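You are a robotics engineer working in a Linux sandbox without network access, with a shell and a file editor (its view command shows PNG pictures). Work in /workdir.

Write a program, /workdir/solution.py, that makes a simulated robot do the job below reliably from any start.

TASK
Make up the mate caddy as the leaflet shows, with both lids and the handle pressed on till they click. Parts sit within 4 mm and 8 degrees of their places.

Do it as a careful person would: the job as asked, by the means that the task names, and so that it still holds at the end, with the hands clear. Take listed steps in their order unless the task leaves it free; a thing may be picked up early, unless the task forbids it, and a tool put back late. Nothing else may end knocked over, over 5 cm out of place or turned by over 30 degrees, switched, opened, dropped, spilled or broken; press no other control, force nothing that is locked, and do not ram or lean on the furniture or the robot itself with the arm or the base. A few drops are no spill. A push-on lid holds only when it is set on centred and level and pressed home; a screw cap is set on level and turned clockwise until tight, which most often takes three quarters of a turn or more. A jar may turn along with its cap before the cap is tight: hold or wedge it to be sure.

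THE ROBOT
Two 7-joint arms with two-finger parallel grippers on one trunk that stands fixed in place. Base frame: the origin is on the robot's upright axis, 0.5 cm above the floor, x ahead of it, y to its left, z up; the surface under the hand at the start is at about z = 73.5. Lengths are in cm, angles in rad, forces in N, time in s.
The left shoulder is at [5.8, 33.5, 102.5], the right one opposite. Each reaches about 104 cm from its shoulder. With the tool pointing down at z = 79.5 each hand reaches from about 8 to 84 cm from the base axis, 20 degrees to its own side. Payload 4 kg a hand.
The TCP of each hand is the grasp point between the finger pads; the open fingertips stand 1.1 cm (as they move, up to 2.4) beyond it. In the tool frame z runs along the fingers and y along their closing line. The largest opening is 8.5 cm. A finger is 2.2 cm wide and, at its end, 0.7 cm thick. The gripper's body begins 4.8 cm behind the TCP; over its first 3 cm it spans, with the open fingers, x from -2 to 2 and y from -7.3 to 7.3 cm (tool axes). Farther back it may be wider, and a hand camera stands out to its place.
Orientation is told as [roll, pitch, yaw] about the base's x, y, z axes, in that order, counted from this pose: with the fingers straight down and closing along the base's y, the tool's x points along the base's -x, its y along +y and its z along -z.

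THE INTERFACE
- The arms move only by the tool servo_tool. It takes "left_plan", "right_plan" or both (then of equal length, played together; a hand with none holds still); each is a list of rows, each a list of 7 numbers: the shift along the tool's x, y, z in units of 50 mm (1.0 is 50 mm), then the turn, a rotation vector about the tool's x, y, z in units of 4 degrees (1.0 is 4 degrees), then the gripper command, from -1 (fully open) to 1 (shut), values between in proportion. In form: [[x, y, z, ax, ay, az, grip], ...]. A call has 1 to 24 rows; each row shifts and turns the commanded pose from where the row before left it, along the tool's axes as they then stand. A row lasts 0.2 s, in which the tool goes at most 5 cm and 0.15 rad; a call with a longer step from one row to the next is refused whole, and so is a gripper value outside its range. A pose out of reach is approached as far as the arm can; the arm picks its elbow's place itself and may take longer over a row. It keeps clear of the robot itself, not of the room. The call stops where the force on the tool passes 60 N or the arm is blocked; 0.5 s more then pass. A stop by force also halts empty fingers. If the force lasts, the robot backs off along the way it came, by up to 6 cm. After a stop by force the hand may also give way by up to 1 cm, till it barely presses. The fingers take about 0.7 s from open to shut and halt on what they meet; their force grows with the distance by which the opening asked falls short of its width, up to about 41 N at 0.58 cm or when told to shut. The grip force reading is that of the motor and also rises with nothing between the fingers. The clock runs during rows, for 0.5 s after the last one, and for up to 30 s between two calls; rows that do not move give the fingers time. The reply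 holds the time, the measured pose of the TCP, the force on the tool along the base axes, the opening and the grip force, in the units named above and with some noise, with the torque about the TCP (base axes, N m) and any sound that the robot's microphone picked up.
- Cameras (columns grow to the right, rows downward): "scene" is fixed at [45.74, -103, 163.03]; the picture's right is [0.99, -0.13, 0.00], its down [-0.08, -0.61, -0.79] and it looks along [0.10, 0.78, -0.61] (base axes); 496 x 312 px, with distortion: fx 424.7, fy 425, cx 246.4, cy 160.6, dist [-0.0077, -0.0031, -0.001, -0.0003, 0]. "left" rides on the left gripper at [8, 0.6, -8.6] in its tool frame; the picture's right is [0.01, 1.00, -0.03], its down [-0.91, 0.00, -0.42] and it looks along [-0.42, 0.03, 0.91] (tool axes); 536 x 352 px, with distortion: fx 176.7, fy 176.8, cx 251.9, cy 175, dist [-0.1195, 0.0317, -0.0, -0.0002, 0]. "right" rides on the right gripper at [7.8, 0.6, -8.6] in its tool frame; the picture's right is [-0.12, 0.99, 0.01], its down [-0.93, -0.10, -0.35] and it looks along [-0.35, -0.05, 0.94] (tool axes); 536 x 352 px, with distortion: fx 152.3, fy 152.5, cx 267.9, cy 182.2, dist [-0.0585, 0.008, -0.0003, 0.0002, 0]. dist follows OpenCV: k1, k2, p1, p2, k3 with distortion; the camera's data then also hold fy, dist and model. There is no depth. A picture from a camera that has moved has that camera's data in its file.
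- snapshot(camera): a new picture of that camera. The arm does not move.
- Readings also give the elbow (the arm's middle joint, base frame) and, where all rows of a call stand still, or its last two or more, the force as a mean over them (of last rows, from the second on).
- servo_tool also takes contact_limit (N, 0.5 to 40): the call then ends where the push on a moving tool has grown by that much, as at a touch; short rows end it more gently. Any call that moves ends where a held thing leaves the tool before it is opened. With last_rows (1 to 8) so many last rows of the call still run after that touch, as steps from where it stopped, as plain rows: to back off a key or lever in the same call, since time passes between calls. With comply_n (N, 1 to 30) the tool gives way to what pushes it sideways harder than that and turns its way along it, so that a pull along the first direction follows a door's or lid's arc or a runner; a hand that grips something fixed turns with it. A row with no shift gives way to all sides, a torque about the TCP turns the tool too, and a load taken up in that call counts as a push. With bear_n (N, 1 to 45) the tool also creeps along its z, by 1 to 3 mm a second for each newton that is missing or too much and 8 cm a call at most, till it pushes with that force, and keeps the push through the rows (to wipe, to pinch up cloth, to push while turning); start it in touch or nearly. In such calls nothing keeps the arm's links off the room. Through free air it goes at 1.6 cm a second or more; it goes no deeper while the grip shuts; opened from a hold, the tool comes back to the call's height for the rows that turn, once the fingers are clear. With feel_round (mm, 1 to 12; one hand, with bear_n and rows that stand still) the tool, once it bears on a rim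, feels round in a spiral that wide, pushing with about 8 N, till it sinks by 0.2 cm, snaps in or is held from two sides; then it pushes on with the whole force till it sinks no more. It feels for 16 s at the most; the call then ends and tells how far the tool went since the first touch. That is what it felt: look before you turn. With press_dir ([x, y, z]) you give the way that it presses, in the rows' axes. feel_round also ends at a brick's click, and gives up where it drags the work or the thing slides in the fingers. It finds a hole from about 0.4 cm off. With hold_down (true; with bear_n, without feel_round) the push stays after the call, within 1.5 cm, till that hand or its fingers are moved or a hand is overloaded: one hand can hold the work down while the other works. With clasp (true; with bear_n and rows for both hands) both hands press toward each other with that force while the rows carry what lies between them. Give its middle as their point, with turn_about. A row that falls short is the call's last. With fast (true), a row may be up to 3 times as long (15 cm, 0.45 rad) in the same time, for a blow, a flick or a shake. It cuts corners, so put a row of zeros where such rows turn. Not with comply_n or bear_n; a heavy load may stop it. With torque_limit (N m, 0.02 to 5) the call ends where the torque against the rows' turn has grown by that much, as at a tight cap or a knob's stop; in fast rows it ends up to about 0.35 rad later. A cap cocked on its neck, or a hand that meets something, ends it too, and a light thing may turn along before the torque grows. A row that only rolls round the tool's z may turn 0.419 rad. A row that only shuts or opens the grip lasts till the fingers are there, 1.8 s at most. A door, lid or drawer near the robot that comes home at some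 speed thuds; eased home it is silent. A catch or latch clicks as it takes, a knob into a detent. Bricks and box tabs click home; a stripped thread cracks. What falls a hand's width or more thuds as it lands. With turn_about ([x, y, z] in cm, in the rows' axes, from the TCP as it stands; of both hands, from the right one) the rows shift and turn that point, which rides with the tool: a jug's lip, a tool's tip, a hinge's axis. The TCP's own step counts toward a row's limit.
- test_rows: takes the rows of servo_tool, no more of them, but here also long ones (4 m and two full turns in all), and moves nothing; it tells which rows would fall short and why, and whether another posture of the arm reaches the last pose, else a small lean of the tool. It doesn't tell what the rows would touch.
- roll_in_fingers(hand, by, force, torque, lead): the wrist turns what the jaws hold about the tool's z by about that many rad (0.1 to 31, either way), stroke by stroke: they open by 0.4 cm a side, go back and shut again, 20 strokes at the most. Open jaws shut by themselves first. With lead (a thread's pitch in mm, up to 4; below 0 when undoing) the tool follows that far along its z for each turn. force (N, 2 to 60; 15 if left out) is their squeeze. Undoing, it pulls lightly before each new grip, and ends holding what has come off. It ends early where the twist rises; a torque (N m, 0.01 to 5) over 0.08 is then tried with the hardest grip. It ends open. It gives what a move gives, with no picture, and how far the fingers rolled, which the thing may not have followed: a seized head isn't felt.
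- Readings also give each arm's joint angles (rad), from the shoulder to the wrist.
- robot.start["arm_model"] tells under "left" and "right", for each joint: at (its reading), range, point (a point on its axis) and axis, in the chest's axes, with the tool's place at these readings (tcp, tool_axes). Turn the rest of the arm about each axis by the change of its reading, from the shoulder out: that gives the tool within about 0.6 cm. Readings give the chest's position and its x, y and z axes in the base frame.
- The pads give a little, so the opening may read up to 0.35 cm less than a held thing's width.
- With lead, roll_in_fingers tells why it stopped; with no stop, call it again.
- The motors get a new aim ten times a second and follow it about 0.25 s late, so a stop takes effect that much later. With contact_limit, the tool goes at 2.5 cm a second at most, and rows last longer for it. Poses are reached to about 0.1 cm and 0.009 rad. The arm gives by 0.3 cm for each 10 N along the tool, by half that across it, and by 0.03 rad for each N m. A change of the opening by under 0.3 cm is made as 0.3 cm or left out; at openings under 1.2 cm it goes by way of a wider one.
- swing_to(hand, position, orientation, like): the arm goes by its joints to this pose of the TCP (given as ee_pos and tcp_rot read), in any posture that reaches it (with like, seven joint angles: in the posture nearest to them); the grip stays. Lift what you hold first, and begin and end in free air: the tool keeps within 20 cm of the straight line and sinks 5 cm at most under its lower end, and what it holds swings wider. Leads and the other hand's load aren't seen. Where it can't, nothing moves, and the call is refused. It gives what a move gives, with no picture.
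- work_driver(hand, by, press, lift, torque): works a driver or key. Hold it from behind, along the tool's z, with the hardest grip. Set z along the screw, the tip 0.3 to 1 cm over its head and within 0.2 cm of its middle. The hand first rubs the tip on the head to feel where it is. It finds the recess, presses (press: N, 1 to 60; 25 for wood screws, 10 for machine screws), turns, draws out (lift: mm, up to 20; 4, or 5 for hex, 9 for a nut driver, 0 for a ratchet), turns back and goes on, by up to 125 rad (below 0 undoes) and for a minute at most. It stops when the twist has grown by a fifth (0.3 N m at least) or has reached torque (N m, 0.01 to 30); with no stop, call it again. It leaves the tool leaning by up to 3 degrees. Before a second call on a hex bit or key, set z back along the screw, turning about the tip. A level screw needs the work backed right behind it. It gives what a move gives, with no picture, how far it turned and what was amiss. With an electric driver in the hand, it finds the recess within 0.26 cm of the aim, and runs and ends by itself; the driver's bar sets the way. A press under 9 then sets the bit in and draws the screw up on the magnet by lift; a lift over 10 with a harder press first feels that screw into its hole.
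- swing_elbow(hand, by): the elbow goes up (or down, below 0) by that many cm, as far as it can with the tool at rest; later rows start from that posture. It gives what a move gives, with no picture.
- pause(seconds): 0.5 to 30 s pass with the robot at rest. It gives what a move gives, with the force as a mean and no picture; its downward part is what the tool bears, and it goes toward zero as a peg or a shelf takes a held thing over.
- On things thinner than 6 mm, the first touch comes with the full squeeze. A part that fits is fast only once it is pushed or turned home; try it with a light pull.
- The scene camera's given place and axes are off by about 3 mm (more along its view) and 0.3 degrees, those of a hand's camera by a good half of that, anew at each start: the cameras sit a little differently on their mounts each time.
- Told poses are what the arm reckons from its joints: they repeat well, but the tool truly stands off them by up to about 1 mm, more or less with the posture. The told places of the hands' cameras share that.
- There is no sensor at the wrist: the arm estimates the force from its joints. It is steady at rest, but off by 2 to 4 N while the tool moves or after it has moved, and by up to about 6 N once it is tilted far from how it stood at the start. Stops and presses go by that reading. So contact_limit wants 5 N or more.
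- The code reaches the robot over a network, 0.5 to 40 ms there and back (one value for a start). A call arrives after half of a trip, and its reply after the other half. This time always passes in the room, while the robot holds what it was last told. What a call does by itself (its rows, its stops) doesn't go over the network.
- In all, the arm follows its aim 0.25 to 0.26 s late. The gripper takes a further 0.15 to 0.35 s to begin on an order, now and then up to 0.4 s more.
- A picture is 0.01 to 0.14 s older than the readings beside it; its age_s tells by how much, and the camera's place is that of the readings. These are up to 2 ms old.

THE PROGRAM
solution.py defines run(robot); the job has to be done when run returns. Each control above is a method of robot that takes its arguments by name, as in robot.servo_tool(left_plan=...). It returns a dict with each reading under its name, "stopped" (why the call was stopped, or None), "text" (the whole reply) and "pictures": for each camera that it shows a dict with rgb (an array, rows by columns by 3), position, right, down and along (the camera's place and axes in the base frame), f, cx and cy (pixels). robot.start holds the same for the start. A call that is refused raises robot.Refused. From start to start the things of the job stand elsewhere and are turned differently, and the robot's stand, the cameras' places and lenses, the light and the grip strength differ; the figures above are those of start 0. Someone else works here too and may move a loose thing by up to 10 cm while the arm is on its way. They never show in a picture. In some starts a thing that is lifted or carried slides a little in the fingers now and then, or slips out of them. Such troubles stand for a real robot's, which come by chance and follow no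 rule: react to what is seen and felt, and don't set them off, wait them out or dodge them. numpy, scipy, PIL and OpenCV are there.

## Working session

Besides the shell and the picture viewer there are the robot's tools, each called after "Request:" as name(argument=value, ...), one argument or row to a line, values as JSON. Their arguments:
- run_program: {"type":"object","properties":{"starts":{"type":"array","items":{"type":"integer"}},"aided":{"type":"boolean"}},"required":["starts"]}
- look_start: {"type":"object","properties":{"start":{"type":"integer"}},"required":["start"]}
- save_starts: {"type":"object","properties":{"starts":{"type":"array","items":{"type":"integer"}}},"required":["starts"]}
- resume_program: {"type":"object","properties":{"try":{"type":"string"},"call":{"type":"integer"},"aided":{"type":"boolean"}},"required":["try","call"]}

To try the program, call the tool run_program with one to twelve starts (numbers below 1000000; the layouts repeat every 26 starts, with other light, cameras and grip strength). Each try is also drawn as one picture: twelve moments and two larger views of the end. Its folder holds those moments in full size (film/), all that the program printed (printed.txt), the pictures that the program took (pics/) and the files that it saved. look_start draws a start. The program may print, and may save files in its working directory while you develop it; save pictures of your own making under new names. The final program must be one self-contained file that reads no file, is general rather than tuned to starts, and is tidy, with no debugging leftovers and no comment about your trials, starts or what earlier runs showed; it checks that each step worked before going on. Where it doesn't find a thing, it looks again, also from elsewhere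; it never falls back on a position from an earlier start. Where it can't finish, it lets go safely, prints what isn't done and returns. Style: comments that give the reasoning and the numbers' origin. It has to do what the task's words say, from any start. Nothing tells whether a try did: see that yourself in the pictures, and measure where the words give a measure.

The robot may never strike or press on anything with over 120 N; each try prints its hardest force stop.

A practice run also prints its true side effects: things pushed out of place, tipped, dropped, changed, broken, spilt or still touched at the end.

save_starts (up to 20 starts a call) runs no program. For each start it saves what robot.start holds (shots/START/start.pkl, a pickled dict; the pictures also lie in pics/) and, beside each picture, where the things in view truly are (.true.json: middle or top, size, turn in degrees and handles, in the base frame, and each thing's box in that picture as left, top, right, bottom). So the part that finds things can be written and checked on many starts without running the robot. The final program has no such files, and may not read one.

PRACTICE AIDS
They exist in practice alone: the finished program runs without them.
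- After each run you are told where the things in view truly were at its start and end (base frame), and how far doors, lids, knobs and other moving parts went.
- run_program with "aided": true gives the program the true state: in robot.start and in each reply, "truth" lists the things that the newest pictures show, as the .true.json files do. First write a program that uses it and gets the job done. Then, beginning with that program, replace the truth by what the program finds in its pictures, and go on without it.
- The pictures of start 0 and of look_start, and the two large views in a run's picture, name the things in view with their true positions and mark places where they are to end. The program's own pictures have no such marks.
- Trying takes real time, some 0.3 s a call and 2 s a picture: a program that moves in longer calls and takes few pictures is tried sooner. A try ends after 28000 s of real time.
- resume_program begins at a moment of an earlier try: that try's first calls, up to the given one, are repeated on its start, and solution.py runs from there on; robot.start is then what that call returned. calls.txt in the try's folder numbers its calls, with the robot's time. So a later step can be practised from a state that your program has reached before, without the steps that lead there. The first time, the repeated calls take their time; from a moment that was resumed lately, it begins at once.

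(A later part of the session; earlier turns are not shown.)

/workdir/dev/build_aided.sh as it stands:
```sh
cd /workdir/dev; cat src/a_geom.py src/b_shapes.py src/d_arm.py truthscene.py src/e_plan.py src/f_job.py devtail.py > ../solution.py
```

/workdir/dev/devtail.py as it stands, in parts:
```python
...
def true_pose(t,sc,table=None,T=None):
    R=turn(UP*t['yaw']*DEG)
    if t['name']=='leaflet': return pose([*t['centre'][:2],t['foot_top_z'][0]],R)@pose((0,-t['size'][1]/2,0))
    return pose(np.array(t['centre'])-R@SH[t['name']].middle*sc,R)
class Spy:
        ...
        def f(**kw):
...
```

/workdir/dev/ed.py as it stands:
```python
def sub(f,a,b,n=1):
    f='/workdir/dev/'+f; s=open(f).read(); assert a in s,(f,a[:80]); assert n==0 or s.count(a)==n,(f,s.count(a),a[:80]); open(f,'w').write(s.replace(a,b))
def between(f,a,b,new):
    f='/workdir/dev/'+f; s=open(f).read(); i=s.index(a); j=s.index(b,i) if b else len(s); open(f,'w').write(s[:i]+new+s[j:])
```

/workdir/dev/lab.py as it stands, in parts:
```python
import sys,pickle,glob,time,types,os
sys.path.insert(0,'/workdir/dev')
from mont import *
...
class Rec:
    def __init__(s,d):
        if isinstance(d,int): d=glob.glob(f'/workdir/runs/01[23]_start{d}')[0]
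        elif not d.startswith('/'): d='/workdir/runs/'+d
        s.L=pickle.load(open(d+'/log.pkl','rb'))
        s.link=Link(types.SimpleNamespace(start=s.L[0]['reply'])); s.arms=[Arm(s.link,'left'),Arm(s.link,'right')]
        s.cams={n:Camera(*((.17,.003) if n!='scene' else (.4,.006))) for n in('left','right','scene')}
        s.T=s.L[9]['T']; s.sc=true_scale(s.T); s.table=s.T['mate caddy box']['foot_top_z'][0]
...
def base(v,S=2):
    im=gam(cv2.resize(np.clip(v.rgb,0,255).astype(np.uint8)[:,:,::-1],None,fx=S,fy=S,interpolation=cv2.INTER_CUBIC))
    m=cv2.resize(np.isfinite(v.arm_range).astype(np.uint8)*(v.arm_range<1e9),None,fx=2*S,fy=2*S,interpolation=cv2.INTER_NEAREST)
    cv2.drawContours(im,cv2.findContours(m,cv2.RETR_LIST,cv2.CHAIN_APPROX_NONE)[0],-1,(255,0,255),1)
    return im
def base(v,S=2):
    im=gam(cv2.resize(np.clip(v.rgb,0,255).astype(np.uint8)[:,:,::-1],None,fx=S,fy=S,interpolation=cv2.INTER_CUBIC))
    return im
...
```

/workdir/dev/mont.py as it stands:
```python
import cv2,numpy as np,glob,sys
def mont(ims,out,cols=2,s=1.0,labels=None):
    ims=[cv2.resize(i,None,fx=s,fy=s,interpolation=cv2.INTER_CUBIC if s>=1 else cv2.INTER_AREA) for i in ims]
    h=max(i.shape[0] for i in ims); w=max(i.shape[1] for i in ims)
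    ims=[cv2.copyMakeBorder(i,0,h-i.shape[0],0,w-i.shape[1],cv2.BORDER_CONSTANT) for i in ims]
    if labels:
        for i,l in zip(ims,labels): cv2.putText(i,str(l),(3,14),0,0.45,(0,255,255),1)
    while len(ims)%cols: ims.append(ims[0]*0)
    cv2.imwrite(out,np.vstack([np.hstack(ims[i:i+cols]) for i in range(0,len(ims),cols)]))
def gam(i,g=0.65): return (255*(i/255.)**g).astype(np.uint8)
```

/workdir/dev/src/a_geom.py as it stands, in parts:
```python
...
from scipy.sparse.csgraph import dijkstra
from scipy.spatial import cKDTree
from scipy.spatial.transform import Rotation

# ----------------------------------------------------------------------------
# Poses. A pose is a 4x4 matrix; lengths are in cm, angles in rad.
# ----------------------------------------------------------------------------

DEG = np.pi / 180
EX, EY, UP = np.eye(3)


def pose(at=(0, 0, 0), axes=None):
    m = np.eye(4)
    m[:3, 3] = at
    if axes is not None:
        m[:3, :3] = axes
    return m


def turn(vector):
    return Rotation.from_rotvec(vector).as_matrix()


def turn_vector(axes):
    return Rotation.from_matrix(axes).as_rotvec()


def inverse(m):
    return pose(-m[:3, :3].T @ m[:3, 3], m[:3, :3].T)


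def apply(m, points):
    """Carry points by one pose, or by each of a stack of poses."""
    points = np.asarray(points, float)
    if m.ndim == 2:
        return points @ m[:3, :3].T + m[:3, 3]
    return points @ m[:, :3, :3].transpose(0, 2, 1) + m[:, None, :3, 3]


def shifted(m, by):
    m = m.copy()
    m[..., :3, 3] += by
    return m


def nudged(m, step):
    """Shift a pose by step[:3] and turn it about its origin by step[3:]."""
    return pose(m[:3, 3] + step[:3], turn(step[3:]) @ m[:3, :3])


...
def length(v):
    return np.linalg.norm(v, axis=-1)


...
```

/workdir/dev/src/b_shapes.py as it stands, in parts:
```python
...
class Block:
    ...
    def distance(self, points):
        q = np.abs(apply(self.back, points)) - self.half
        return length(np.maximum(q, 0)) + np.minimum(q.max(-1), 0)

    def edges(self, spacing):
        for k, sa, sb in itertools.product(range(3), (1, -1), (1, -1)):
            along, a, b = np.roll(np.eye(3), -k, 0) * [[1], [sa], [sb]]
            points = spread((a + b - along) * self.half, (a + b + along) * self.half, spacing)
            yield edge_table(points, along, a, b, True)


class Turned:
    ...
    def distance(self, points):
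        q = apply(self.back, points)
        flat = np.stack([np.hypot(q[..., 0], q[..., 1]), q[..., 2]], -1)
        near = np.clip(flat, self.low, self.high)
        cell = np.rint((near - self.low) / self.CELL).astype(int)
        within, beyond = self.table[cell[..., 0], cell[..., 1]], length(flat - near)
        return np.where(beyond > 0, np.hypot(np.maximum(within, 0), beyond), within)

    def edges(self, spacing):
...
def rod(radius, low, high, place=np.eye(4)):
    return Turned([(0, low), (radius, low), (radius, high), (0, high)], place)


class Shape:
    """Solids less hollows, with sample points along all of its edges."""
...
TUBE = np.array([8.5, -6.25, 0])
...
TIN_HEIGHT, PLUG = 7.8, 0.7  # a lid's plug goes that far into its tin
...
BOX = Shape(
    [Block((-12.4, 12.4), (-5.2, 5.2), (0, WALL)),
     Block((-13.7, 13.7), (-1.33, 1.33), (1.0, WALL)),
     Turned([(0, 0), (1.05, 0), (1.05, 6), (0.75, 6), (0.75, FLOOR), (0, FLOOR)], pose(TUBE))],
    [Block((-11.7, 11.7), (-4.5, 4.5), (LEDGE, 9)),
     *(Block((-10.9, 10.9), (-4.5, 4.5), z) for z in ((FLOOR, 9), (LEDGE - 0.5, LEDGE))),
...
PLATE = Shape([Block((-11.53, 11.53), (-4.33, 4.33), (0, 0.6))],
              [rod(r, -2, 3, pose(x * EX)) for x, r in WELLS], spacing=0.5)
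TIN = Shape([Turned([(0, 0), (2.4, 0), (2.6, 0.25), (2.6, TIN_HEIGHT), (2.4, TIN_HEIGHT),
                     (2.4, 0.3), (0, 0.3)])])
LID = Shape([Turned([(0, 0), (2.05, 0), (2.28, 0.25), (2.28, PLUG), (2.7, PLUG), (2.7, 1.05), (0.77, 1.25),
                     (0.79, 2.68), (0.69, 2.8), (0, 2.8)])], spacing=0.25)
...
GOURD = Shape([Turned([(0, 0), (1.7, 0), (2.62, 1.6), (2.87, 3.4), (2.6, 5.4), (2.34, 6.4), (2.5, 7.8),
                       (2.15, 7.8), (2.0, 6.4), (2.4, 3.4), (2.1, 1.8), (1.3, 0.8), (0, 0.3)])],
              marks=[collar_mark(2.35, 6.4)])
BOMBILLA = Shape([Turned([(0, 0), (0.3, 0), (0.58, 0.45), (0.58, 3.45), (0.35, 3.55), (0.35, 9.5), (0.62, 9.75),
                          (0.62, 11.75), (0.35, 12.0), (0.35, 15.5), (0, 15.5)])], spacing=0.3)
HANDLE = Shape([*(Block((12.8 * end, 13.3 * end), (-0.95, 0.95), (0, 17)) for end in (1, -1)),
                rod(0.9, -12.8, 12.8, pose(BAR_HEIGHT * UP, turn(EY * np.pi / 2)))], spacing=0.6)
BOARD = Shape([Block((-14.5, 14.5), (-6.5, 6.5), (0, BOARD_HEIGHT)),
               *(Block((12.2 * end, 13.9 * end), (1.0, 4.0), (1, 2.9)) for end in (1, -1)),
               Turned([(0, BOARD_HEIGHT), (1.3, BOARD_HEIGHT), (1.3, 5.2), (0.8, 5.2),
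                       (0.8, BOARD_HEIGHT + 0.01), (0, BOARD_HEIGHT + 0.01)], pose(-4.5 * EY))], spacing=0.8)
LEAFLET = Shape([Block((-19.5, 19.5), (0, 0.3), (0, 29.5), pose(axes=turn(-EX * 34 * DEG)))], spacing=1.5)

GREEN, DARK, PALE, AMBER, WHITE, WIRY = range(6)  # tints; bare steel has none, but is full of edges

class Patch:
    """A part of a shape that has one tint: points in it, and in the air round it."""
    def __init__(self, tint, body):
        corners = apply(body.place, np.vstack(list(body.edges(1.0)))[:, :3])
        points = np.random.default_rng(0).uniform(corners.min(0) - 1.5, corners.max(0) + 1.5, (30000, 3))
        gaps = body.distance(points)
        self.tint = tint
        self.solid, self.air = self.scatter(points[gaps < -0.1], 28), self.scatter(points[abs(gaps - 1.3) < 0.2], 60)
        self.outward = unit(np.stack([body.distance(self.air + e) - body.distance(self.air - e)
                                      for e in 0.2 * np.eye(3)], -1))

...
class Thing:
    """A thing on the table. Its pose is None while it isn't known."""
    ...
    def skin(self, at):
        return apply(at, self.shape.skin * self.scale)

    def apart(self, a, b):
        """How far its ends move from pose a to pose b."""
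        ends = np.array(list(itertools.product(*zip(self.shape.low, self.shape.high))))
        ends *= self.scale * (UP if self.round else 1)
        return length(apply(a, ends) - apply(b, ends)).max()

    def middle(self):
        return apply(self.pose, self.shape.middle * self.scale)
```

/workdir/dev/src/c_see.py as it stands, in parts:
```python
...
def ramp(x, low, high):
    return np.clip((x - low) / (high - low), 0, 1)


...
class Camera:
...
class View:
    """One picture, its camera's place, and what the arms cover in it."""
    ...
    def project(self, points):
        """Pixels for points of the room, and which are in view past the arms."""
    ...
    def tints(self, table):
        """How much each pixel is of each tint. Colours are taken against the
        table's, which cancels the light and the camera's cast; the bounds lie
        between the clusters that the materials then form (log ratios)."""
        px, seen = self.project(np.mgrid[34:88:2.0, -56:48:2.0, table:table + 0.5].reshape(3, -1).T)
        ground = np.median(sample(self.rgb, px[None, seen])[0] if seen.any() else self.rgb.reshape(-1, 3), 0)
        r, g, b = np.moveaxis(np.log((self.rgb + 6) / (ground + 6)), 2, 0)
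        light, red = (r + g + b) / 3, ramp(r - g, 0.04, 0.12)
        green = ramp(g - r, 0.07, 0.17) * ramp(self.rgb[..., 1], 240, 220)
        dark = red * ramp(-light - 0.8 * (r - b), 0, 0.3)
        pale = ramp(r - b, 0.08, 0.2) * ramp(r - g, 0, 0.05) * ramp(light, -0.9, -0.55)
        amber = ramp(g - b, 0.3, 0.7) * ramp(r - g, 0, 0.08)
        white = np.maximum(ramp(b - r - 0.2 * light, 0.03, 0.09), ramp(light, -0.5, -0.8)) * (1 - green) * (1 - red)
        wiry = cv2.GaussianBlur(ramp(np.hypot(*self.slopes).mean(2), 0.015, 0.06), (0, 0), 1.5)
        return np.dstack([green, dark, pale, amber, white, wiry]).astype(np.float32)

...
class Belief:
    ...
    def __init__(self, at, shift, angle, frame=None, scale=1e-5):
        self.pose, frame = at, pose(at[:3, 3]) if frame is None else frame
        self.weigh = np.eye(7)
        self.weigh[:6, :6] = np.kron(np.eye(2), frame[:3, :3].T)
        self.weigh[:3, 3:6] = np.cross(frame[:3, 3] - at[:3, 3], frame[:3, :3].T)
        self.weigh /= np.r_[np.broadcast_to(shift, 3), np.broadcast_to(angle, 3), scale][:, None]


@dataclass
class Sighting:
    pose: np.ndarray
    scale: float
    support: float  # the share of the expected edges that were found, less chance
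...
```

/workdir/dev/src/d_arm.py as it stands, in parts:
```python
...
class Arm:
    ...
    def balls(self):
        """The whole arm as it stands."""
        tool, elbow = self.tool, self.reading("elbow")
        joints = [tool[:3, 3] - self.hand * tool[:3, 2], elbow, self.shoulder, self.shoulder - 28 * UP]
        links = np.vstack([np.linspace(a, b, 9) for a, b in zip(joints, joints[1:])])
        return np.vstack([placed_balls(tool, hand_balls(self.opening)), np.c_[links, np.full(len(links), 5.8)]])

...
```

```bash
cd /workdir/dev; cat > e1.py <<'E'
from ed import *
sub('src/a_geom.py','from scipy.spatial import cKDTree','from scipy.spatial import ConvexHull, cKDTree')
sub('src/b_shapes.py','GREEN, DARK, PALE, AMBER, WHITE, WIRY = range(6)  # tints; bare steel has none, but is full of edges',
 'GREEN, DARK, PALE, AMBER, WHITE, WIRY, TABLE = range(7)  # tints; bare steel has none, but is full of edges')
sub('src/b_shapes.py','''        corners = apply(body.place, np.vstack(list(body.edges(1.0)))[:, :3])
        points = np.random.default_rng(0).uniform(corners.min(0) - 1.5, corners.max(0) + 1.5, (30000, 3))
''','''        self.skin = apply(body.place, np.vstack(list(body.edges(1.0)))[:, :3])
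        points = np.random.default_rng(0).uniform(self.skin.min(0) - 1.5, self.skin.max(0) + 1.5, (30000, 3))
''')
sub('src/c_see.py','''        return np.dstack([green, dark, pale, amber, white, wiry]).astype(np.float32)''',
'''        plain = ramp(np.hypot(r - g, g - b), 0.16, 0.08) * ramp(light, -0.6, -0.4)
        return np.array([green, dark, pale, amber, white, wiry, plain], np.float32)''')
sub('src/c_see.py','''        self.weigh /= np.r_[np.broadcast_to(shift, 3), np.broadcast_to(angle, 3), scale][:, None]
''','''        self.weigh /= np.r_[np.broadcast_to(shift, 3), np.broadcast_to(angle, 3), scale][:, None]

    def draws(self, count):
        """Poses scattered as widely as the doubts, in opposite pairs."""
        steps = np.linalg.solve(self.weigh, np.random.default_rng(1).normal(size=(7, count // 2))).T
        return [nudged(self.pose, sign * step[:6]) for step in steps for sign in (1, -1)]
''')
open('src/c_then_scene.py','w').write('''# ----------------------------------------------------------------------------
# What is where
# ----------------------------------------------------------------------------

def things_of_the_job():
    """The plainest come first: what is found can't be taken for something else."""
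    knob = Patch(DARK, rod(0.8, 1.2, 2.8))
    return [Thing("yerba tin", TIN, Patch(GREEN, rod(2.6, 0, TIN_HEIGHT))),
            Thing("mate caddy box", BOX, Patch(DARK, BOX.solids[0])),
            Thing("mate gourd", GOURD, Patch(DARK, rod(2.6, 0.5, 6.4))),
            Thing("parts board", BOARD, Patch(PALE, BOARD.solids[0])),
            Thing("leaflet", LEAFLET, *(Patch(tint, LEAFLET.solids[0]) for tint in (WHITE, WIRY))),
            Thing("well plate", PLATE, Patch(PALE, PLATE.solids[0])),
            Thing("sugar tin", TIN, Patch(WHITE, rod(2.6, 0, TIN_HEIGHT))),
            Thing("yerba tin lid", LID, Patch(GREEN, rod(2.7, PLUG, 1.1)), knob),
            Thing("sugar tin lid", LID, Patch(WHITE, rod(2.7, PLUG, 1.1)), knob),
            Thing("caddy handle", HANDLE, Patch(DARK, HANDLE.solids[2]),
                  *(Patch(WIRY, leg) for leg in HANDLE.solids[:2])),
            Thing("bombilla", BOMBILLA, Patch(AMBER, rod(0.62, 9.5, 12)), Patch(WIRY, rod(0.4, 0, 15.5)))]


class Census:
    """For a grid of points over the table, in what share of the pictures each
    is seen with each tint. Only where a thing really is do the pictures agree."""

    PITCH = 0.5

    def __init__(self, scene, views, known, middle=(72, -8), radius=76):
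        self.table, self.levels = scene.table, {}
        self.views = [(view, view.tints(scene.table)) for view in views]
        ticks = np.arange(-radius, radius, self.PITCH)
        self.grid = np.stack(np.meshgrid(ticks[np.abs(ticks) < 52] + middle[0], ticks + middle[1], 0, indexing="ij"),
                             -1)[:, :, 0]
        self.off_table = scene.inside_edge(self.grid) < -2
        for (view, tints), thing in itertools.product(self.views, known):
            for patch in thing.patches:  # these tints are accounted for
                px, seen = view.project(apply(thing.pose, patch.skin * thing.scale))
                if seen.any():
                    cv2.fillConvexPoly(tints[patch.tint], cv2.convexHull(np.rint(px[seen]).astype(np.int32)), 0)

    def level(self, k):
        if k not in self.levels:
            total, count = np.zeros((TABLE + 1, *self.grid.shape[:2]), np.float32), np.float32(0.7)
            for view, tints in self.views:
                px, seen = view.project(self.grid + (self.table + k * self.PITCH) * UP)
                u, v = np.rint(px[seen]).astype(int).T
                total[:, seen] += tints[:, v, u]
                count = count + seen
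            self.levels[k] = total / count
        return self.levels[k]

    def table_edges(self):
        """The table's outline, as the lines that bound it."""
        plain = cv2.morphologyEx((self.level(0)[TABLE] > 0.5).astype(np.uint8), cv2.MORPH_OPEN, np.ones((7, 7)))
        _, labels, stats, _ = cv2.connectedComponentsWithStats(plain)
        return ConvexHull(self.grid[labels == 1 + stats[1:, cv2.CC_STAT_AREA].argmax(), :2]).equations

    def propose(self, thing, stances, count):
        """The likeliest poses, with their scores: the tint within each patch less
        that beside it. A stance is an attitude and a height above the table."""
        rim = int((length(thing.shape.high - thing.shape.middle) * thing.scale + 2) / self.PITCH)
        nx, ny = self.grid.shape[:2]

        @cache
        def layer(k, tint, sign):
            if sign > 0:
                return np.pad(np.where(self.off_table, -1, self.level(k)[tint]), rim)
            return np.pad(self.level(k)[tint], rim, "edge")

        peaks = []
        for axes, height in stances:
            at = pose(-axes @ thing.shape.middle * thing.scale, axes)
            at[2, 3] += height - thing.skin(at)[:, 2].min()
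            score = np.zeros((nx, ny), np.float32)
            for patch in thing.patches:
                beside = patch.air[np.abs(patch.outward @ axes[2]) < 0.7]
                for points, sign in ((patch.solid, 1), (beside, -1)):
                    total = np.zeros_like(score)
                    for i, j, k in (np.rint(apply(at, points * thing.scale) / self.PITCH).astype(int)
                                    + (rim, rim, 0)).tolist():
                        total += layer(k, patch.tint, sign)[i:i + nx, j:j + ny]
                    score += total * (sign / len(points) / len(thing.patches))
            for _ in range(max(2, count // len(stances))):
                i, j = np.unravel_index(score.argmax(), score.shape)
                peaks.append((float(score[i, j]), shifted(at, self.grid[i, j] + self.table * UP)))
                score[max(i - 3, 0):i + 4, max(j - 3, 0):j + 4] = 0
        chosen = []
        for score, at in sorted(peaks, key=lambda peak: -peak[0]):
            if len(chosen) == count or score < max(0.03, 0.35 * chosen[0][0] if chosen else 0):
                break
            if all(thing.apart(at, other) > 0.7 + 0.04 * rim for _, other in chosen):
                chosen.append((score, at))
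        return chosen


class Scene:
    def __init__(self, link, arms):
        self.link, self.arms = link, arms
        # The task gives 3 mm and 0.3 degrees for the scene camera, a good half for the others.
        self.cameras = {"scene": Camera(0.4, 0.006), "left": Camera(0.17, 0.003), "right": Camera(0.17, 0.003)}
        self.things = {thing.name: thing for thing in things_of_the_job()}
        self.box, self.plate = self.things["mate caddy box"], self.things["well plate"]
        self.rest = Thing("ribbed rest", Shape([rod(11, 0, 1.9)], spacing=3))  # lies somewhere under the plate
        self.table = 73.8  # a first guess, good to about 1 cm
        self.edges = np.zeros((1, 3))

    def known(self, but=None):
        return [thing for thing in (*self.things.values(), self.rest) if thing.pose is not None and thing is not but]

    def inside_edge(self, points):
        """How far points lie within the table's outline."""
        return -(points[..., :2] @ self.edges[:, :2].T + self.edges[:, 2]).max(-1)

    def picture(self, camera):
        picture = self.link.robot.snapshot(camera=camera)["pictures"][camera]
        return View(self.cameras[camera], picture, np.vstack([arm.balls() for arm in self.arms]))

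    def fit(self, thing, views, belief, slack=0.4, restarts=0):
        blockers = [thing] + [other for other in self.known(thing) if other is not self.rest]
        return max((fit(thing, views, belief, start, slack, blockers) for start in [None, *belief.draws(restarts)]),
                   key=lambda sighting: sighting.support)

    def locate(self, thing, views, census, stances, belief):
        """The best of the poses that the tints suggest, by tints and edges together."""
        slack = 1.5 if thing.shape is LEAFLET else 0.7
        found = [(score, self.fit(thing, views, belief(at), slack)) for score, at in census.propose(thing, stances, 8)]
        self.debug = found
        if not found:
            return Sighting(None, thing.scale, 0.0, 0)
        best = max(found, key=lambda f: np.sqrt(f[0]) * f[1].support)[1]
        return max(best, self.fit(thing, views, belief(best.pose), slack / 2, 6), key=lambda s: s.support)

    def take_stock(self, views):
        """Find what isn't known yet. All of it stands upright: the plate on its
        rest, the handle and the bombilla on the board, the others on the table."""
        if not self.known():
            self.edges = Census(self, views, []).table_edges()
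        for thing in self.things.values():
            if thing.pose is not None:
                continue
            first = not self.known()
            yaws = [0] if thing.round else np.arange(-130, -50, 4) if thing.shape is LEAFLET else np.arange(0, 360, 4)
            heights = (-1, 0, 1) if first else {PLATE: (0.5, 1.5), HANDLE: (1.2,), BOMBILLA: (1.2,)}.get(thing.shape, (0,))
            tilt = {PLATE: 0.06, BOMBILLA: 0.03}.get(thing.shape, 1e-4)
            belief = partial(Belief, shift=(0.6, 0.6, 0.6 if len(heights) > 1 else 0.15), angle=(tilt, tilt, 0.05),
                             scale=0.06 if first or thing.shape is LEAFLET else 1e-5)
            seen = self.locate(thing, views, Census(self, views, self.known()),
                               [(turn(UP * yaw * DEG), height) for yaw in yaws for height in heights], belief)
            yield thing, seen
            if seen.support > 0.12:
                thing.pose, thing.scale = seen.pose, seen.scale
                if len(self.known()) <= 4:
                    self.calibrate(views)

    def calibrate(self, views):
        things = [thing for thing in self.known(self.rest) if thing.shape not in (LEAFLET, BOARD)]
        calibrate(things, views)
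        self.table = (self.box if self.box in things else things[0]).pose[2, 3]
        for thing in self.things.values():
            if thing.shape is not LEAFLET:
                thing.scale = things[0].scale


''')
E
python e1.py
python - <<'E'
import sys; sys.path.insert(0,'/workdir/dev')
from ed import *
sub('lab.py',"d=glob.glob(f'/workdir/runs/01[23]_start{d}')[0]","d=sorted(glob.glob(f'/workdir/runs/01[2367]_start{d}'))[-1]")
E
cat > t6.py <<'E'
from lab import *
def err(t,m,tp):
    if m is None: return 99
    return min(t.apart(m,tp),t.apart(m@pose(axes=turn(UP*np.pi)),tp) if t.shape is HANDLE else 99)
if __name__=='__main__':
  for st in map(int,sys.argv[1:]):
    r=Rec(st); S=Scene(r.link,r.arms); r.cams=S.cameras; V=[r.view(i) for i in range(1,10)]; t0=t00=time.time()
    print('##',st,'scale',round(r.sc,3),'table',r.table)
    for t,seen in S.take_stock(V):
        tp=true_pose(r.T[t.name],r.sc)
        print(f'{t.name:14s} {time.time()-t0:.1f}s => {seen.support:.2f} e{err(t,seen.pose,tp):.2f} s{seen.scale:.3f} T{S.table:.2f} |',*[f'{sc:.2f}/{s.support:.2f}({err(t,s.pose,tp):.1f})' for sc,s in S.debug]); t0=time.time()
    print('total',time.time()-t00)
E
export OMP_NUM_THREADS=1 OPENBLAS_NUM_THREADS=1; (python t6.py 16 33 > /tmp/o1 2>&1 & python t6.py 8 18 > /tmp/o2 2>&1; wait); cat /tmp/o1 /tmp/o2
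```

```text
## 16 scale 0.924 table 74.9
yerba tin      1.8s => 0.50 e0.14 s0.897 T73.80 | 0.46/0.49(0.1) 0.43/0.50(0.1) 0.36/0.50(0.1) 0.34/0.49(0.1)
mate caddy box 5.4s => 0.22 e0.28 s0.894 T75.03 | 0.51/0.20(27.9) 0.45/0.20(27.9) 0.45/0.22(0.3) 0.43/0.13(2.3) 0.43/0.19(27.9) 0.43/0.13(29.3) 0.41/0.13(1.8) 0.39/0.18(28.1)
mate gourd     2.1s => 0.44 e0.26 s0.917 T74.78 | 0.35/0.44(0.3) 0.30/0.03(49.4) 0.29/0.02(13.5) 0.28/0.00(11.7) 0.28/0.04(47.3) 0.27/0.05(67.9) 0.27/0.01(72.9) 0.26/0.05(12.9)
parts board    2.5s => 0.31 e0.39 s0.916 T74.77 | 0.65/0.31(0.4) 0.64/0.24(29.4) 0.59/0.31(0.4) 0.59/0.31(0.4) 0.58/0.24(29.4) 0.57/0.24(29.4) 0.52/0.24(29.4) 0.52/0.24(29.4)
leaflet        3.0s => 0.28 e0.69 s1.009 T74.76 | 0.11/0.03(13.0) 0.11/0.28(0.6) 0.10/0.12(1.6) 0.10/0.28(0.6) 0.09/0.27(0.6) 0.09/0.09(13.5) 0.08/0.01(6.4) 0.08/0.03(12.8)
well plate     2.0s => 0.49 e0.27 s0.916 T74.76 | 0.72/0.34(23.0) 0.63/0.34(23.1) 0.62/0.49(0.3) 0.57/0.49(0.3) 0.50/0.29(29.3) 0.50/0.16(1.8) 0.49/0.34(23.0) 0.49/0.15(24.8)
sugar tin      1.6s => 0.28 e0.43 s0.916 T74.76 | 0.32/0.28(0.4) 0.28/0.28(0.4) 0.17/0.04(4.9) 0.17/0.14(69.4) 0.15/0.03(1.4) 0.14/0.27(0.4) 0.13/0.04(93.2) 0.13/0.07(26.3)
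yerba tin lid  1.3s => 0.47 e0.34 s0.916 T74.76 | 0.55/0.47(0.3) 0.32/0.29(36.6) 0.30/0.19(38.1) 0.24/0.17(46.3) 0.23/0.14(38.4) 0.20/0.12(52.2) 0.20/0.10(45.1)
sugar tin lid  1.3s => 0.29 e0.22 s0.916 T74.76 | 0.57/0.29(0.2) 0.30/0.19(21.0) 0.25/0.17(58.1) 0.23/0.14(23.3) 0.23/0.13(63.0) 0.22/0.08(39.4)
caddy handle   3.0s => 0.44 e0.25 s0.916 T74.76 | 0.29/0.44(0.2) 0.29/0.44(0.2) 0.21/0.44(0.2) 0.20/0.44(0.2) 0.17/0.44(0.2) 0.17/0.09(69.2) 0.16/0.43(0.2) 0.16/0.23(1.9)
bombilla       2.1s => 0.31 e17.20 s0.916 T74.76 | 0.23/0.20(0.3) 0.11/0.31(17.2) 0.10/0.08(38.7) 0.08/0.05(39.9) 0.08/0.05(10.3) 0.08/0.04(43.6)
total 26.23728036880493
## 33 scale 1.068 table 74.4
yerba tin      1.8s => 0.38 e0.30 s1.037 T73.80 | 0.53/0.38(0.3) 0.43/0.38(0.4) 0.32/0.09(54.9) 0.29/0.11(55.0)
mate caddy box 5.0s => 0.19 e0.77 s1.048 T73.87 | 0.42/0.18(32.7) 0.39/0.18(32.7) 0.38/0.19(0.8) 0.36/0.17(32.8) 0.33/0.03(32.1) 0.32/0.02(32.3) 0.32/0.18(32.6) 0.32/0.11(2.5)
mate gourd     2.2s => 0.29 e0.52 s1.063 T74.34 | 0.43/0.29(0.5) 0.25/0.29(0.5) 0.23/0.27(0.3) 0.22/0.00(61.7) 0.20/0.03(52.0) 0.19/0.03(79.7) 0.18/0.01(66.7) 0.18/0.02(68.3)
parts board    2.3s => 0.34 e0.27 s1.063 T74.18 | 0.70/0.33(0.3) 0.68/0.24(34.0) 0.62/0.23(34.0) 0.59/0.33(0.3) 0.57/0.24(34.0) 0.57/0.16(34.9) 0.55/0.33(0.3) 0.54/0.33(0.3)
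leaflet        3.3s => 0.42 e0.75 s0.999 T74.18 | 0.11/0.42(0.6) 0.11/0.12(2.4) 0.11/0.42(0.6) 0.11/0.06(10.3) 0.10/0.31(12.4) 0.10/0.42(0.6) 0.10/0.31(12.4) 0.10/0.02(19.0)
well plate     2.5s => 0.44 e1.40 s1.063 T74.18 | 0.67/0.44(1.4) 0.56/0.29(27.1) 0.54/0.44(1.4) 0.54/0.29(27.1) 0.53/0.08(4.7) 0.53/0.44(1.4) 0.53/0.08(6.9) 0.51/0.29(27.1)
sugar tin      2.1s => 0.32 e0.27 s1.063 T74.18 | 0.41/0.32(0.3) 0.31/0.32(0.3) 0.26/0.14(38.1) 0.24/0.32(0.3) 0.19/0.32(0.3) 0.18/0.14(38.1) 0.17/0.03(1.7) 0.16/0.03(3.8)
yerba tin lid  1.5s => 0.41 e0.18 s1.063 T74.18 | 0.61/0.41(0.2) 0.37/0.42(27.7) 0.33/0.36(42.9) 0.27/0.11(24.5) 0.25/0.06(48.7) 0.21/0.08(41.9)
sugar tin lid  1.4s => 0.42 e0.17 s1.063 T74.18 | 0.70/0.42(0.2) 0.33/0.36(15.4) 0.28/0.11(24.1) 0.25/0.09(41.8)
caddy handle   3.0s => 0.42 e0.15 s1.063 T74.18 | 0.19/0.42(0.2) 0.17/0.42(0.2) 0.16/0.05(60.5) 0.16/0.25(2.1) 0.16/0.09(52.2) 0.15/0.05(60.5) 0.15/0.08(52.4) 0.14/0.08(4.0)
bombilla       2.0s => 0.25 e0.82 s1.063 T74.18 | 0.34/0.22(0.4)
total 27.122247219085693
## 8 scale 0.946 table 75.0
yerba tin      1.5s => 0.43 e0.20 s0.929 T73.80 | 0.48/0.43(0.2) 0.41/0.43(0.2) 0.37/0.43(0.2) 0.36/0.43(0.2) 0.34/0.43(0.2)
mate caddy box 3.8s => 0.23 e0.41 s0.929 T75.03 | 0.41/0.20(29.2) 0.40/0.23(0.4) 0.37/0.02(29.6) 0.37/0.23(0.4) 0.36/0.02(3.7) 0.36/0.12(30.6) 0.35/0.20(29.2) 0.35/0.00(2.0)
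mate gourd     1.5s => 0.38 e0.14 s0.944 T74.92 | 0.32/0.38(0.1) 0.30/0.02(66.7) 0.30/0.37(0.1) 0.29/0.05(64.8) 0.28/0.00(80.1) 0.25/0.09(0.9) 0.24/0.05(36.5) 0.23/0.02(57.5)
parts board    1.9s => 0.36 e0.33 s0.944 T74.92 | 0.63/0.28(30.1) 0.61/0.36(0.3) 0.56/0.36(0.3) 0.55/0.18(31.5) 0.52/0.36(0.3) 0.51/0.28(30.1) 0.50/0.28(30.1) 0.49/0.28(30.1)
leaflet        2.4s => 0.39 e0.57 s0.984 T74.92 | 0.13/0.20(1.7) 0.13/0.38(0.6) 0.11/0.25(0.7) 0.11/0.04(11.4) 0.11/0.03(75.2) 0.11/0.07(6.4) 0.11/0.37(0.6) 0.11/0.30(6.6)
well plate     1.5s => 0.41 e0.25 s0.944 T74.92 | 0.63/0.41(0.2) 0.56/0.41(0.2) 0.56/0.27(24.1) 0.50/0.27(24.1) 0.49/0.41(0.2) 0.49/0.27(24.1) 0.49/0.10(23.8) 0.48/0.41(0.3)
sugar tin      1.4s => 0.27 e0.28 s0.944 T74.92 | 0.42/0.27(0.3) 0.31/0.27(0.3) 0.30/0.08(51.4) 0.27/0.06(60.4) 0.25/0.06(61.5) 0.25/0.09(60.3) 0.23/0.06(0.4) 0.23/0.27(0.3)
yerba tin lid  1.1s => 0.55 e0.20 s0.944 T74.92 | 0.68/0.55(0.2) 0.34/0.37(30.9) 0.30/0.14(17.7) 0.26/0.19(17.4) 0.25/0.15(17.7) 0.24/0.10(22.2)
sugar tin lid  1.0s => 0.37 e0.22 s0.944 T74.92 | 0.66/0.37(0.2) 0.30/0.14(44.2) 0.29/0.11(13.1) 0.28/0.12(48.9) 0.25/0.08(43.1)
caddy handle   2.4s => 0.43 e0.20 s0.944 T74.92 | 0.30/0.43(0.2) 0.29/0.43(0.2) 0.23/0.43(0.2) 0.18/0.17(5.4) 0.17/0.43(0.2) 0.17/0.20(45.7) 0.16/0.43(0.2) 0.16/0.17(2.1)
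bombilla       1.7s => 0.23 e0.36 s0.944 T74.92 | 0.29/0.23(0.2) 0.19/0.11(38.3) 0.13/0.02(99.0) 0.13/0.13(37.6) 0.13/0.09(42.5) 0.12/0.11(35.4) 0.11/0.24(14.4) 0.11/0.15(40.7)
total 20.302835941314697
## 18 scale 1.064 table 74.3
yerba tin      1.4s => 0.32 e0.74 s1.061 T73.80 | 0.56/0.31(0.7) 0.52/0.32(0.8) 0.41/0.32(0.8) 0.39/0.08(36.3)
mate caddy box 5.3s => 0.21 e0.44 s1.048 T74.62 | 0.38/0.20(32.7) 0.38/0.21(0.4) 0.36/0.21(0.4) 0.33/0.20(32.7) 0.33/0.13(1.1) 0.33/0.02(5.0) 0.33/0.21(0.4) 0.32/0.20(32.7)
mate gourd     2.0s => 0.42 e0.35 s1.063 T74.32 | 0.38/0.41(0.3) 0.23/0.42(0.3) 0.22/0.41(0.3) 0.21/0.09(65.9) 0.21/0.04(34.9) 0.21/0.03(67.5) 0.19/-0.00(56.0) 0.18/0.03(2.2)
parts board    2.3s => 0.32 e0.47 s1.063 T74.32 | 0.73/0.32(0.5) 0.66/0.22(34.1) 0.64/0.32(0.5) 0.61/0.32(0.5) 0.60/0.22(34.1) 0.59/0.32(0.5) 0.59/0.32(0.5) 0.56/0.22(34.1)
leaflet        2.9s => 0.33 e3.77 s0.942 T74.32 | 0.12/0.06(7.7) 0.11/0.25(12.0) 0.11/0.30(3.7) 0.11/0.16(6.4) 0.10/0.30(0.9) 0.10/0.31(3.7) 0.10/0.06(13.1) 0.10/0.05(18.3)
well plate     2.0s => 0.43 e0.65 s1.063 T74.32 | 0.56/0.24(26.8) 0.56/0.43(0.7) 0.53/0.43(0.7) 0.51/0.43(0.7) 0.50/0.18(1.8) 0.49/0.25(26.8) 0.49/0.43(0.7) 0.48/0.43(0.7)
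sugar tin      1.6s => 0.41 e0.56 s1.063 T74.32 | 0.28/0.41(0.6) 0.20/0.05(82.7) 0.19/0.41(0.6) 0.17/0.41(0.5) 0.17/0.41(0.6) 0.14/0.07(81.4) 0.14/0.04(71.0) 0.13/0.08(75.5)
yerba tin lid  1.1s => 0.49 e0.33 s1.063 T74.32 | 0.62/0.48(0.3) 0.30/0.54(28.1) 0.25/0.30(51.1) 0.25/0.16(45.7) 0.23/0.00(72.6)
sugar tin lid  1.4s => 0.54 e0.34 s1.063 T74.32 | 0.36/0.54(0.3) 0.26/0.00(69.2) 0.24/0.16(20.7) 0.21/0.30(47.3) 0.20/0.09(26.5) 0.18/0.07(32.9) 0.18/0.05(65.7) 0.18/0.02(36.2)
caddy handle   2.9s => 0.42 e0.28 s1.063 T74.32 | 0.23/0.42(0.3) 0.23/0.42(0.3) 0.18/0.42(0.3) 0.17/0.42(0.3) 0.16/0.42(0.3) 0.16/0.13(5.6) 0.16/0.17(58.7) 0.15/0.43(0.3)
bombilla       2.2s => 0.26 e0.50 s1.063 T74.32 | 0.37/0.25(0.5) 0.19/0.10(44.5) 0.17/0.03(34.2) 0.17/0.07(50.3) 0.15/0.12(46.4) 0.14/0.02(32.1) 0.14/0.01(37.2) 0.13/0.05(39.0)
total 25.142328023910522
```

```bash
cd /workdir/dev; cat > e1.py <<'E'
from ed import *
f='src/c_then_scene.py'
sub(f,'Patch(DARK, BOX.solids[0])),','Patch(DARK, BOX.solids[0]), Patch(DARK, rod(1.05, 0, 6, pose(TUBE)))),')
sub(f,'''            score = np.zeros((nx, ny), np.float32)
            for patch in thing.patches:
                beside = patch.air[np.abs(patch.outward @ axes[2]) < 0.7]
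                for points, sign in ((patch.solid, 1), (beside, -1)):
                    total = np.zeros_like(score)
                    for i, j, k in (np.rint(apply(at, points * thing.scale) / self.PITCH).astype(int)
                                    + (rim, rim, 0)).tolist():
                        total += layer(k, patch.tint, sign)[i:i + nx, j:j + ny]
                    score += total * (sign / len(points) / len(thing.patches))
''','''            score = 1
            for patch in thing.patches:
                beside = patch.air[np.abs(patch.outward @ axes[2]) < 0.5]
                contrast = mean(apply(at, patch.solid * thing.scale), patch.tint, True) - mean(
                    apply(at, beside * thing.scale), patch.tint, False)
                score = score * np.maximum(contrast, 0.01) ** (1 / len(thing.patches))
''')
sub(f,'''        def layer(k, tint, sign):
            if sign > 0:
                return np.pad(np.where(self.off_table, -1, self.level(k)[tint]), rim)
            return np.pad(self.level(k)[tint], rim, "edge")
''','''        def layer(k, tint, solid):
            return np.pad(np.where(self.off_table & solid, -1, self.level(k)[tint]), rim, "edge")

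        def mean(points, tint, solid):
            cells = np.rint(points / self.PITCH).astype(int) + (rim, rim, 0)
            return sum(layer(k, tint, solid)[i:i + nx, j:j + ny] for i, j, k in cells.tolist()) / len(cells)
''')
sub(f,'''        self.debug = found
''','''        found = [(score, seen) for score, seen in found if not self.overlaps(thing, seen.pose)]
        self.debug = found
''')
sub(f,'np.sqrt(f[0]) * f[1].support','f[0] * f[1].support')
sub(f,'''    def locate(''','''    def overlaps(self, thing, at):
        """Whether it would reach well into something else."""
        points = apply(at, thing.shape.points * thing.scale)
        return any(np.mean(other.distance(points) < 0.1) > 0.3 for other in self.known(thing) if other is not self.rest)

    def locate(''')
E
python e1.py
export OMP_NUM_THREADS=1 OPENBLAS_NUM_THREADS=1; (python t6.py 16 17 18 19 20 21 22 23 24 25 26 27 > /tmp/o1 2>&1 & python t6.py 28 29 30 31 32 33 8 35 36 37 38 39 > /tmp/o2 2>&1; wait); cat > s6.py <<'E'
import re,collections
D=collections.defaultdict(list)
for l in open('/tmp/o1').read().split('\n')+open('/tmp/o2').read().split('\n'):
    if l.startswith('##'): st=l.split()[1]
    elif '=>' in l:
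        n=l[:14]; sup,e=map(float,re.search(r'=> (\S+) e(\S+)',l).groups()); C=[tuple(map(float,c)) for c in re.findall(r'(\S+)/(\S+)\((\S+)\)',l)]
        lim=1.6 if 'plate' in n or 'leaf' in n else 1.0
        t=max([(a*b,a) for a,b,c in C if c<lim],default=(0,0)); f=max([a*b for a,b,c in C if c>=lim+.5],default=0)
        D[n].append((st,sup,e,t,f))
        if e>lim or f>.75*t[0]: print(st,l)
    elif l and not l.startswith('total'): print(l)
for n,a in D.items(): print(n,'sup',min(x[1] for x in a),'score',min(x[3][1] for x in a),'merit %.3f'%min(x[3][0] for x in a),'false %.3f'%max(x[4] for x in a),'err',max(x[2] for x in a))
E
python s6.py
```

```text
16 parts board    2.4s => 0.31 e0.39 s0.916 T74.76 | 0.64/0.24(29.4) 0.64/0.31(0.4) 0.60/0.06(29.4) 0.58/0.17(1.8) 0.58/0.24(29.4) 0.58/0.24(29.4) 0.57/0.31(0.4) 0.57/0.16(30.3)
16 well plate     1.8s => 0.49 e0.27 s0.916 T74.76 | 0.74/0.34(23.0) 0.65/0.49(0.3) 0.61/0.34(23.1) 0.55/0.49(0.3) 0.54/0.49(0.3) 0.51/0.16(1.8) 0.50/0.34(23.0) 0.49/0.29(29.3)
17 leaflet        2.4s => 0.33 e2.90 s0.964 T73.91 | 0.31/0.32(3.1) 0.27/0.33(3.1) 0.27/0.01(12.1) 0.27/0.07(7.9) 0.26/0.03(8.1) 0.26/0.09(3.2) 0.26/0.34(3.6) 0.25/0.01(11.6)
18 leaflet        2.2s => 0.31 e1.03 s1.066 T74.32 | 0.20/0.29(0.7) 0.19/0.23(9.9) 0.19/0.30(2.5) 0.19/0.23(12.4) 0.18/0.29(2.4) 0.18/0.29(0.7) 0.18/0.01(28.0) 0.17/0.02(25.5)
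19 mate caddy box 4.5s => 0.21 e0.18 s0.948 T74.38 | 0.33/0.21(0.2) 0.31/0.05(1.9) 0.29/0.02(3.3) 0.29/0.20(29.6) 0.28/0.03(5.9) 0.28/0.02(30.2) 0.27/0.12(30.3) 0.25/0.20(29.6)
19 leaflet        2.2s => 0.40 e1.64 s1.039 T74.13 | 0.28/0.32(3.6) 0.26/0.10(5.6) 0.24/0.30(13.8) 0.24/0.32(3.7) 0.22/0.32(0.8) 0.22/0.03(9.1) 0.21/0.01(15.4) 0.21/0.11(7.3)
20 leaflet        2.5s => 0.26 e0.80 s1.050 T73.38 | 0.27/0.25(0.7) 0.27/0.02(19.6) 0.26/0.01(12.0) 0.25/0.05(4.8) 0.25/-0.01(14.6) 0.25/0.03(18.1) 0.24/0.22(13.6) 0.24/0.25(0.7)
22 mate caddy box 4.6s => 0.22 e0.78 s0.915 T74.68 | 0.33/0.22(0.8) 0.31/0.19(28.5) 0.31/0.02(28.8) 0.30/0.19(28.5) 0.28/0.01(28.4) 0.27/0.03(4.5) 0.27/0.02(29.1) 0.27/0.17(0.9)
22 leaflet        2.2s => 0.31 e2.00 s0.934 T74.49 | 0.29/0.28(1.1) 0.29/0.28(1.1) 0.28/0.01(15.4) 0.28/0.28(1.1) 0.28/0.31(2.0) 0.27/0.30(2.0) 0.27/0.28(1.1) 0.27/0.28(1.1)
24 leaflet        2.0s => 0.33 e0.72 s1.039 T73.22 | 0.30/0.33(0.7) 0.29/0.33(0.9) 0.28/0.32(3.7) 0.27/0.34(0.8) 0.26/0.11(2.2) 0.25/0.02(12.7) 0.25/0.10(3.8) 0.25/0.24(11.9)
26 leaflet        2.4s => 0.38 e0.72 s0.996 T73.51 | 0.39/0.36(0.8) 0.37/0.36(0.7) 0.33/0.36(0.8) 0.33/0.36(0.8) 0.33/0.34(12.6) 0.31/0.36(3.8) 0.31/0.30(10.8) 0.30/0.01(16.1)
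27 leaflet        2.4s => 0.37 e1.61 s1.032 T74.41 | 0.32/0.37(1.6) 0.29/0.30(1.0) 0.28/0.09(6.8) 0.27/0.29(1.0) 0.27/0.22(12.0) 0.27/0.07(9.7) 0.27/0.11(4.7) 0.27/0.04(9.1)
28 parts board    1.9s => 0.31 e0.36 s1.021 T73.69 | 0.61/0.31(0.4) 0.60/0.18(1.4) 0.59/0.27(32.7) 0.59/0.03(2.8) 0.56/0.27(32.7) 0.55/0.16(36.3) 0.54/0.27(32.7) 0.54/0.17(1.7)
28 caddy handle   2.3s => 0.26 e2.22 s1.021 T73.69 | 0.17/0.10(75.3) 0.16/0.15(2.3) 0.16/0.08(76.6) 0.15/0.15(28.4) 0.15/0.09(77.2) 0.14/0.04(11.1) 0.14/0.16(2.3) 0.14/0.19(3.5)
29 mate caddy box 4.4s => 0.34 e0.38 s0.934 T73.84 | 0.32/0.34(0.4) 0.30/0.34(0.4) 0.29/0.01(29.1) 0.28/0.12(29.5) 0.27/0.31(29.3) 0.27/0.31(29.3) 0.27/0.03(5.6) 0.27/0.34(0.4)
29 leaflet        2.4s => 0.32 e3.95 s0.976 T73.61 | 0.23/0.25(12.3) 0.21/0.27(4.3) 0.21/0.03(24.9) 0.21/0.24(10.5) 0.20/0.32(3.9) 0.20/0.05(9.8) 0.20/0.01(22.4) 0.19/0.06(4.4)
29 bombilla       1.8s => 0.29 e1.01 s0.943 T73.61 | 0.30/0.27(0.8) 0.11/0.11(7.3)
31 leaflet        2.6s => 0.40 e1.98 s1.038 T73.13 | 0.28/0.36(3.8) 0.26/0.27(8.5) 0.26/0.36(3.8) 0.26/0.10(12.1) 0.26/0.02(17.9) 0.26/0.36(3.8) 0.26/0.08(9.1) 0.25/0.34(7.5)
Traceback (most recent call last):
  File "/workdir/dev/t6.py", line 10, in <module>
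    tp=true_pose(r.T[t.name],r.sc)
                 ~~~^^^^^^^^
KeyError: 'leaflet'
yerba tin      sup 0.32 score 0.45 merit 0.167 false 0.043 err 0.74
mate caddy box sup 0.18 score 0.28 merit 0.050 false 0.084 err 0.84
mate gourd     sup 0.37 score 0.35 merit 0.137 false 0.022 err 0.64
parts board    sup 0.31 score 0.6 merit 0.189 false 0.194 err 0.57
leaflet        sup 0.26 score 0 merit 0.000 false 0.112 err 3.95
well plate     sup 0.39 score 0.55 merit 0.220 false 0.252 err 1.41
sugar tin      sup 0.19 score 0.18 merit 0.058 false 0.056 err 0.56
yerba tin lid  sup 0.36 score 0.45 merit 0.198 false 0.101 err 0.48
sugar tin lid  sup 0.29 score 0.34 merit 0.165 false 0.057 err 0.55
caddy handle   sup 0.26 score 0 merit 0.000 false 0.037 err 2.22
bombilla       sup 0.19 score 0.22 merit 0.046 false 0.018 err 1.01
```

```bash
cd /workdir/dev; cat > v2.py <<'E'
from lab import *
r=Rec(int(sys.argv[1])); V=[r.view(int(i)) for i in sys.argv[2:]]
ims=[]
for v in V:
    T=v.tints(r.table); ims+=[base(v,1),(np.dstack([T[WHITE],T[GREEN],T[DARK]])*255).astype(np.uint8),(np.dstack([T[WIRY],T[PALE],T[AMBER]])*255).astype(np.uint8)]
mont(ims,'/tmp/a.png',3)
E
python v2.py 28 5 6 7 9; grep handle /tmp/o1 /tmp/o2 | cut -c1-170
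```

```text
/tmp/o1:caddy handle   2.6s => 0.44 e0.25 s0.916 T74.76 | 0.23/0.44(0.2) 0.22/0.44(0.2) 0.16/0.09(69.2) 0.16/0.23(1.9) 0.14/0.23(1.9) 0.13/0.11(69.1) 0.12/0.01(69.3) 0.12
/tmp/o1:caddy handle   2.5s => 0.42 e0.11 s0.972 T73.91 | 0.13/0.09(52.9) 0.12/0.13(26.1) 0.12/0.42(0.1) 0.12/0.06(66.5) 0.12/0.42(0.1) 0.11/0.07(65.4) 0.11/0.05(44.9) 0.
/tmp/o1:caddy handle   2.5s => 0.43 e0.28 s1.063 T74.32 | 0.17/0.42(0.3) 0.15/0.42(0.3) 0.13/0.17(58.8) 0.12/0.42(0.3) 0.11/0.05(41.2) 0.11/0.08(32.6) 0.11/0.11(57.0) 0.1
/tmp/o1:caddy handle   2.6s => 0.43 e0.16 s0.971 T74.13 | 0.18/0.43(0.2) 0.17/0.43(0.2) 0.13/0.14(64.7) 0.13/0.02(62.3) 0.13/0.43(0.2) 0.12/0.15(64.7) 0.12/0.43(0.2) 0.12
/tmp/o1:caddy handle   2.6s => 0.45 e0.36 s0.940 T73.38 | 0.17/0.45(0.4) 0.17/0.45(0.4) 0.15/0.14(1.7) 0.14/0.08(11.4) 0.13/0.08(10.0) 0.13/0.05(46.8) 0.12/0.11(72.0) 0.1
/tmp/o1:caddy handle   2.8s => 0.44 e0.18 s1.025 T74.78 | 0.20/0.44(0.2) 0.18/0.44(0.2) 0.15/0.09(57.4) 0.15/0.05(68.6) 0.14/0.08(60.6) 0.14/0.18(2.3) 0.13/0.02(56.0) 0.1
/tmp/o1:caddy handle   2.4s => 0.41 e0.57 s0.936 T74.49 | 0.26/0.41(0.6) 0.23/0.41(0.6) 0.16/0.41(0.6) 0.14/0.41(0.6) 0.14/0.03(60.8) 0.13/0.08(25.5) 0.13/0.41(0.6) 0.12/
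/tmp/o1:caddy handle   2.3s => 0.39 e0.46 s0.990 T73.98 | 0.17/0.38(0.5) 0.17/0.38(0.5) 0.13/0.20(2.1) 0.13/0.20(74.7) 0.13/0.05(60.3) 0.12/0.12(2.3) 0.12/0.17(73.9) 0.12
/tmp/o1:caddy handle   2.2s => 0.45 e0.31 s0.918 T73.22 | 0.14/0.45(0.3) 0.13/0.16(43.1) 0.12/0.45(0.3) 0.12/0.45(0.3) 0.11/0.12(33.3) 0.11/0.06(44.7) 0.10/0.13(33.8) 0.1
/tmp/o1:caddy handle   2.4s => 0.48 e0.36 s0.955 T73.45 | 0.14/0.48(0.4) 0.14/0.07(60.3) 0.13/0.48(0.4) 0.13/0.48(0.4) 0.13/0.09(59.4) 0.12/0.21(1.7) 0.12/0.03(113.7) 0.1
/tmp/o1:caddy handle   2.5s => 0.42 e0.37 s0.946 T73.51 | 0.25/0.42(0.4) 0.24/0.42(0.4) 0.16/0.42(0.4) 0.14/0.23(0.9) 0.13/0.07(48.5) 0.13/0.14(2.1) 0.13/0.14(2.1) 0.12/0
/tmp/o1:caddy handle   2.8s => 0.43 e0.32 s1.036 T74.41 | 0.16/0.43(0.3) 0.16/0.43(0.3) 0.14/0.17(2.1) 0.13/0.15(2.1) 0.11/0.06(2.4) 0.11/0.04(13.7) 0.11/0.10(68.4) 0.10/
/tmp/o2:caddy handle   2.3s => 0.26 e2.22 s1.021 T73.69 | 0.17/0.10(75.3) 0.16/0.15(2.3) 0.16/0.08(76.6) 0.15/0.15(28.4) 0.15/0.09(77.2) 0.14/0.04(11.1) 0.14/0.16(2.3) 0.
/tmp/o2:caddy handle   2.6s => 0.50 e0.27 s0.943 T73.61 | 0.18/0.50(0.3) 0.16/0.50(0.3) 0.12/0.13(26.8) 0.12/0.50(0.3) 0.12/0.50(0.3) 0.11/0.03(78.4) 0.11/0.04(72.9) 0.11
/tmp/o2:caddy handle   2.8s => 0.41 e0.29 s0.964 T74.43 | 0.20/0.41(0.3) 0.18/0.41(0.3) 0.17/0.19(2.2) 0.17/0.19(2.1) 0.13/0.05(87.2) 0.13/0.13(71.4) 0.12/0.04(48.2) 0.12
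/tmp/o2:caddy handle   2.6s => 0.46 e0.17 s0.922 T73.13 | 0.21/0.46(0.2) 0.19/0.46(0.2) 0.17/0.45(0.2) 0.15/0.46(0.2) 0.14/0.06(81.6) 0.11/0.02(74.7) 0.11/0.02(74.1) 0.11
```

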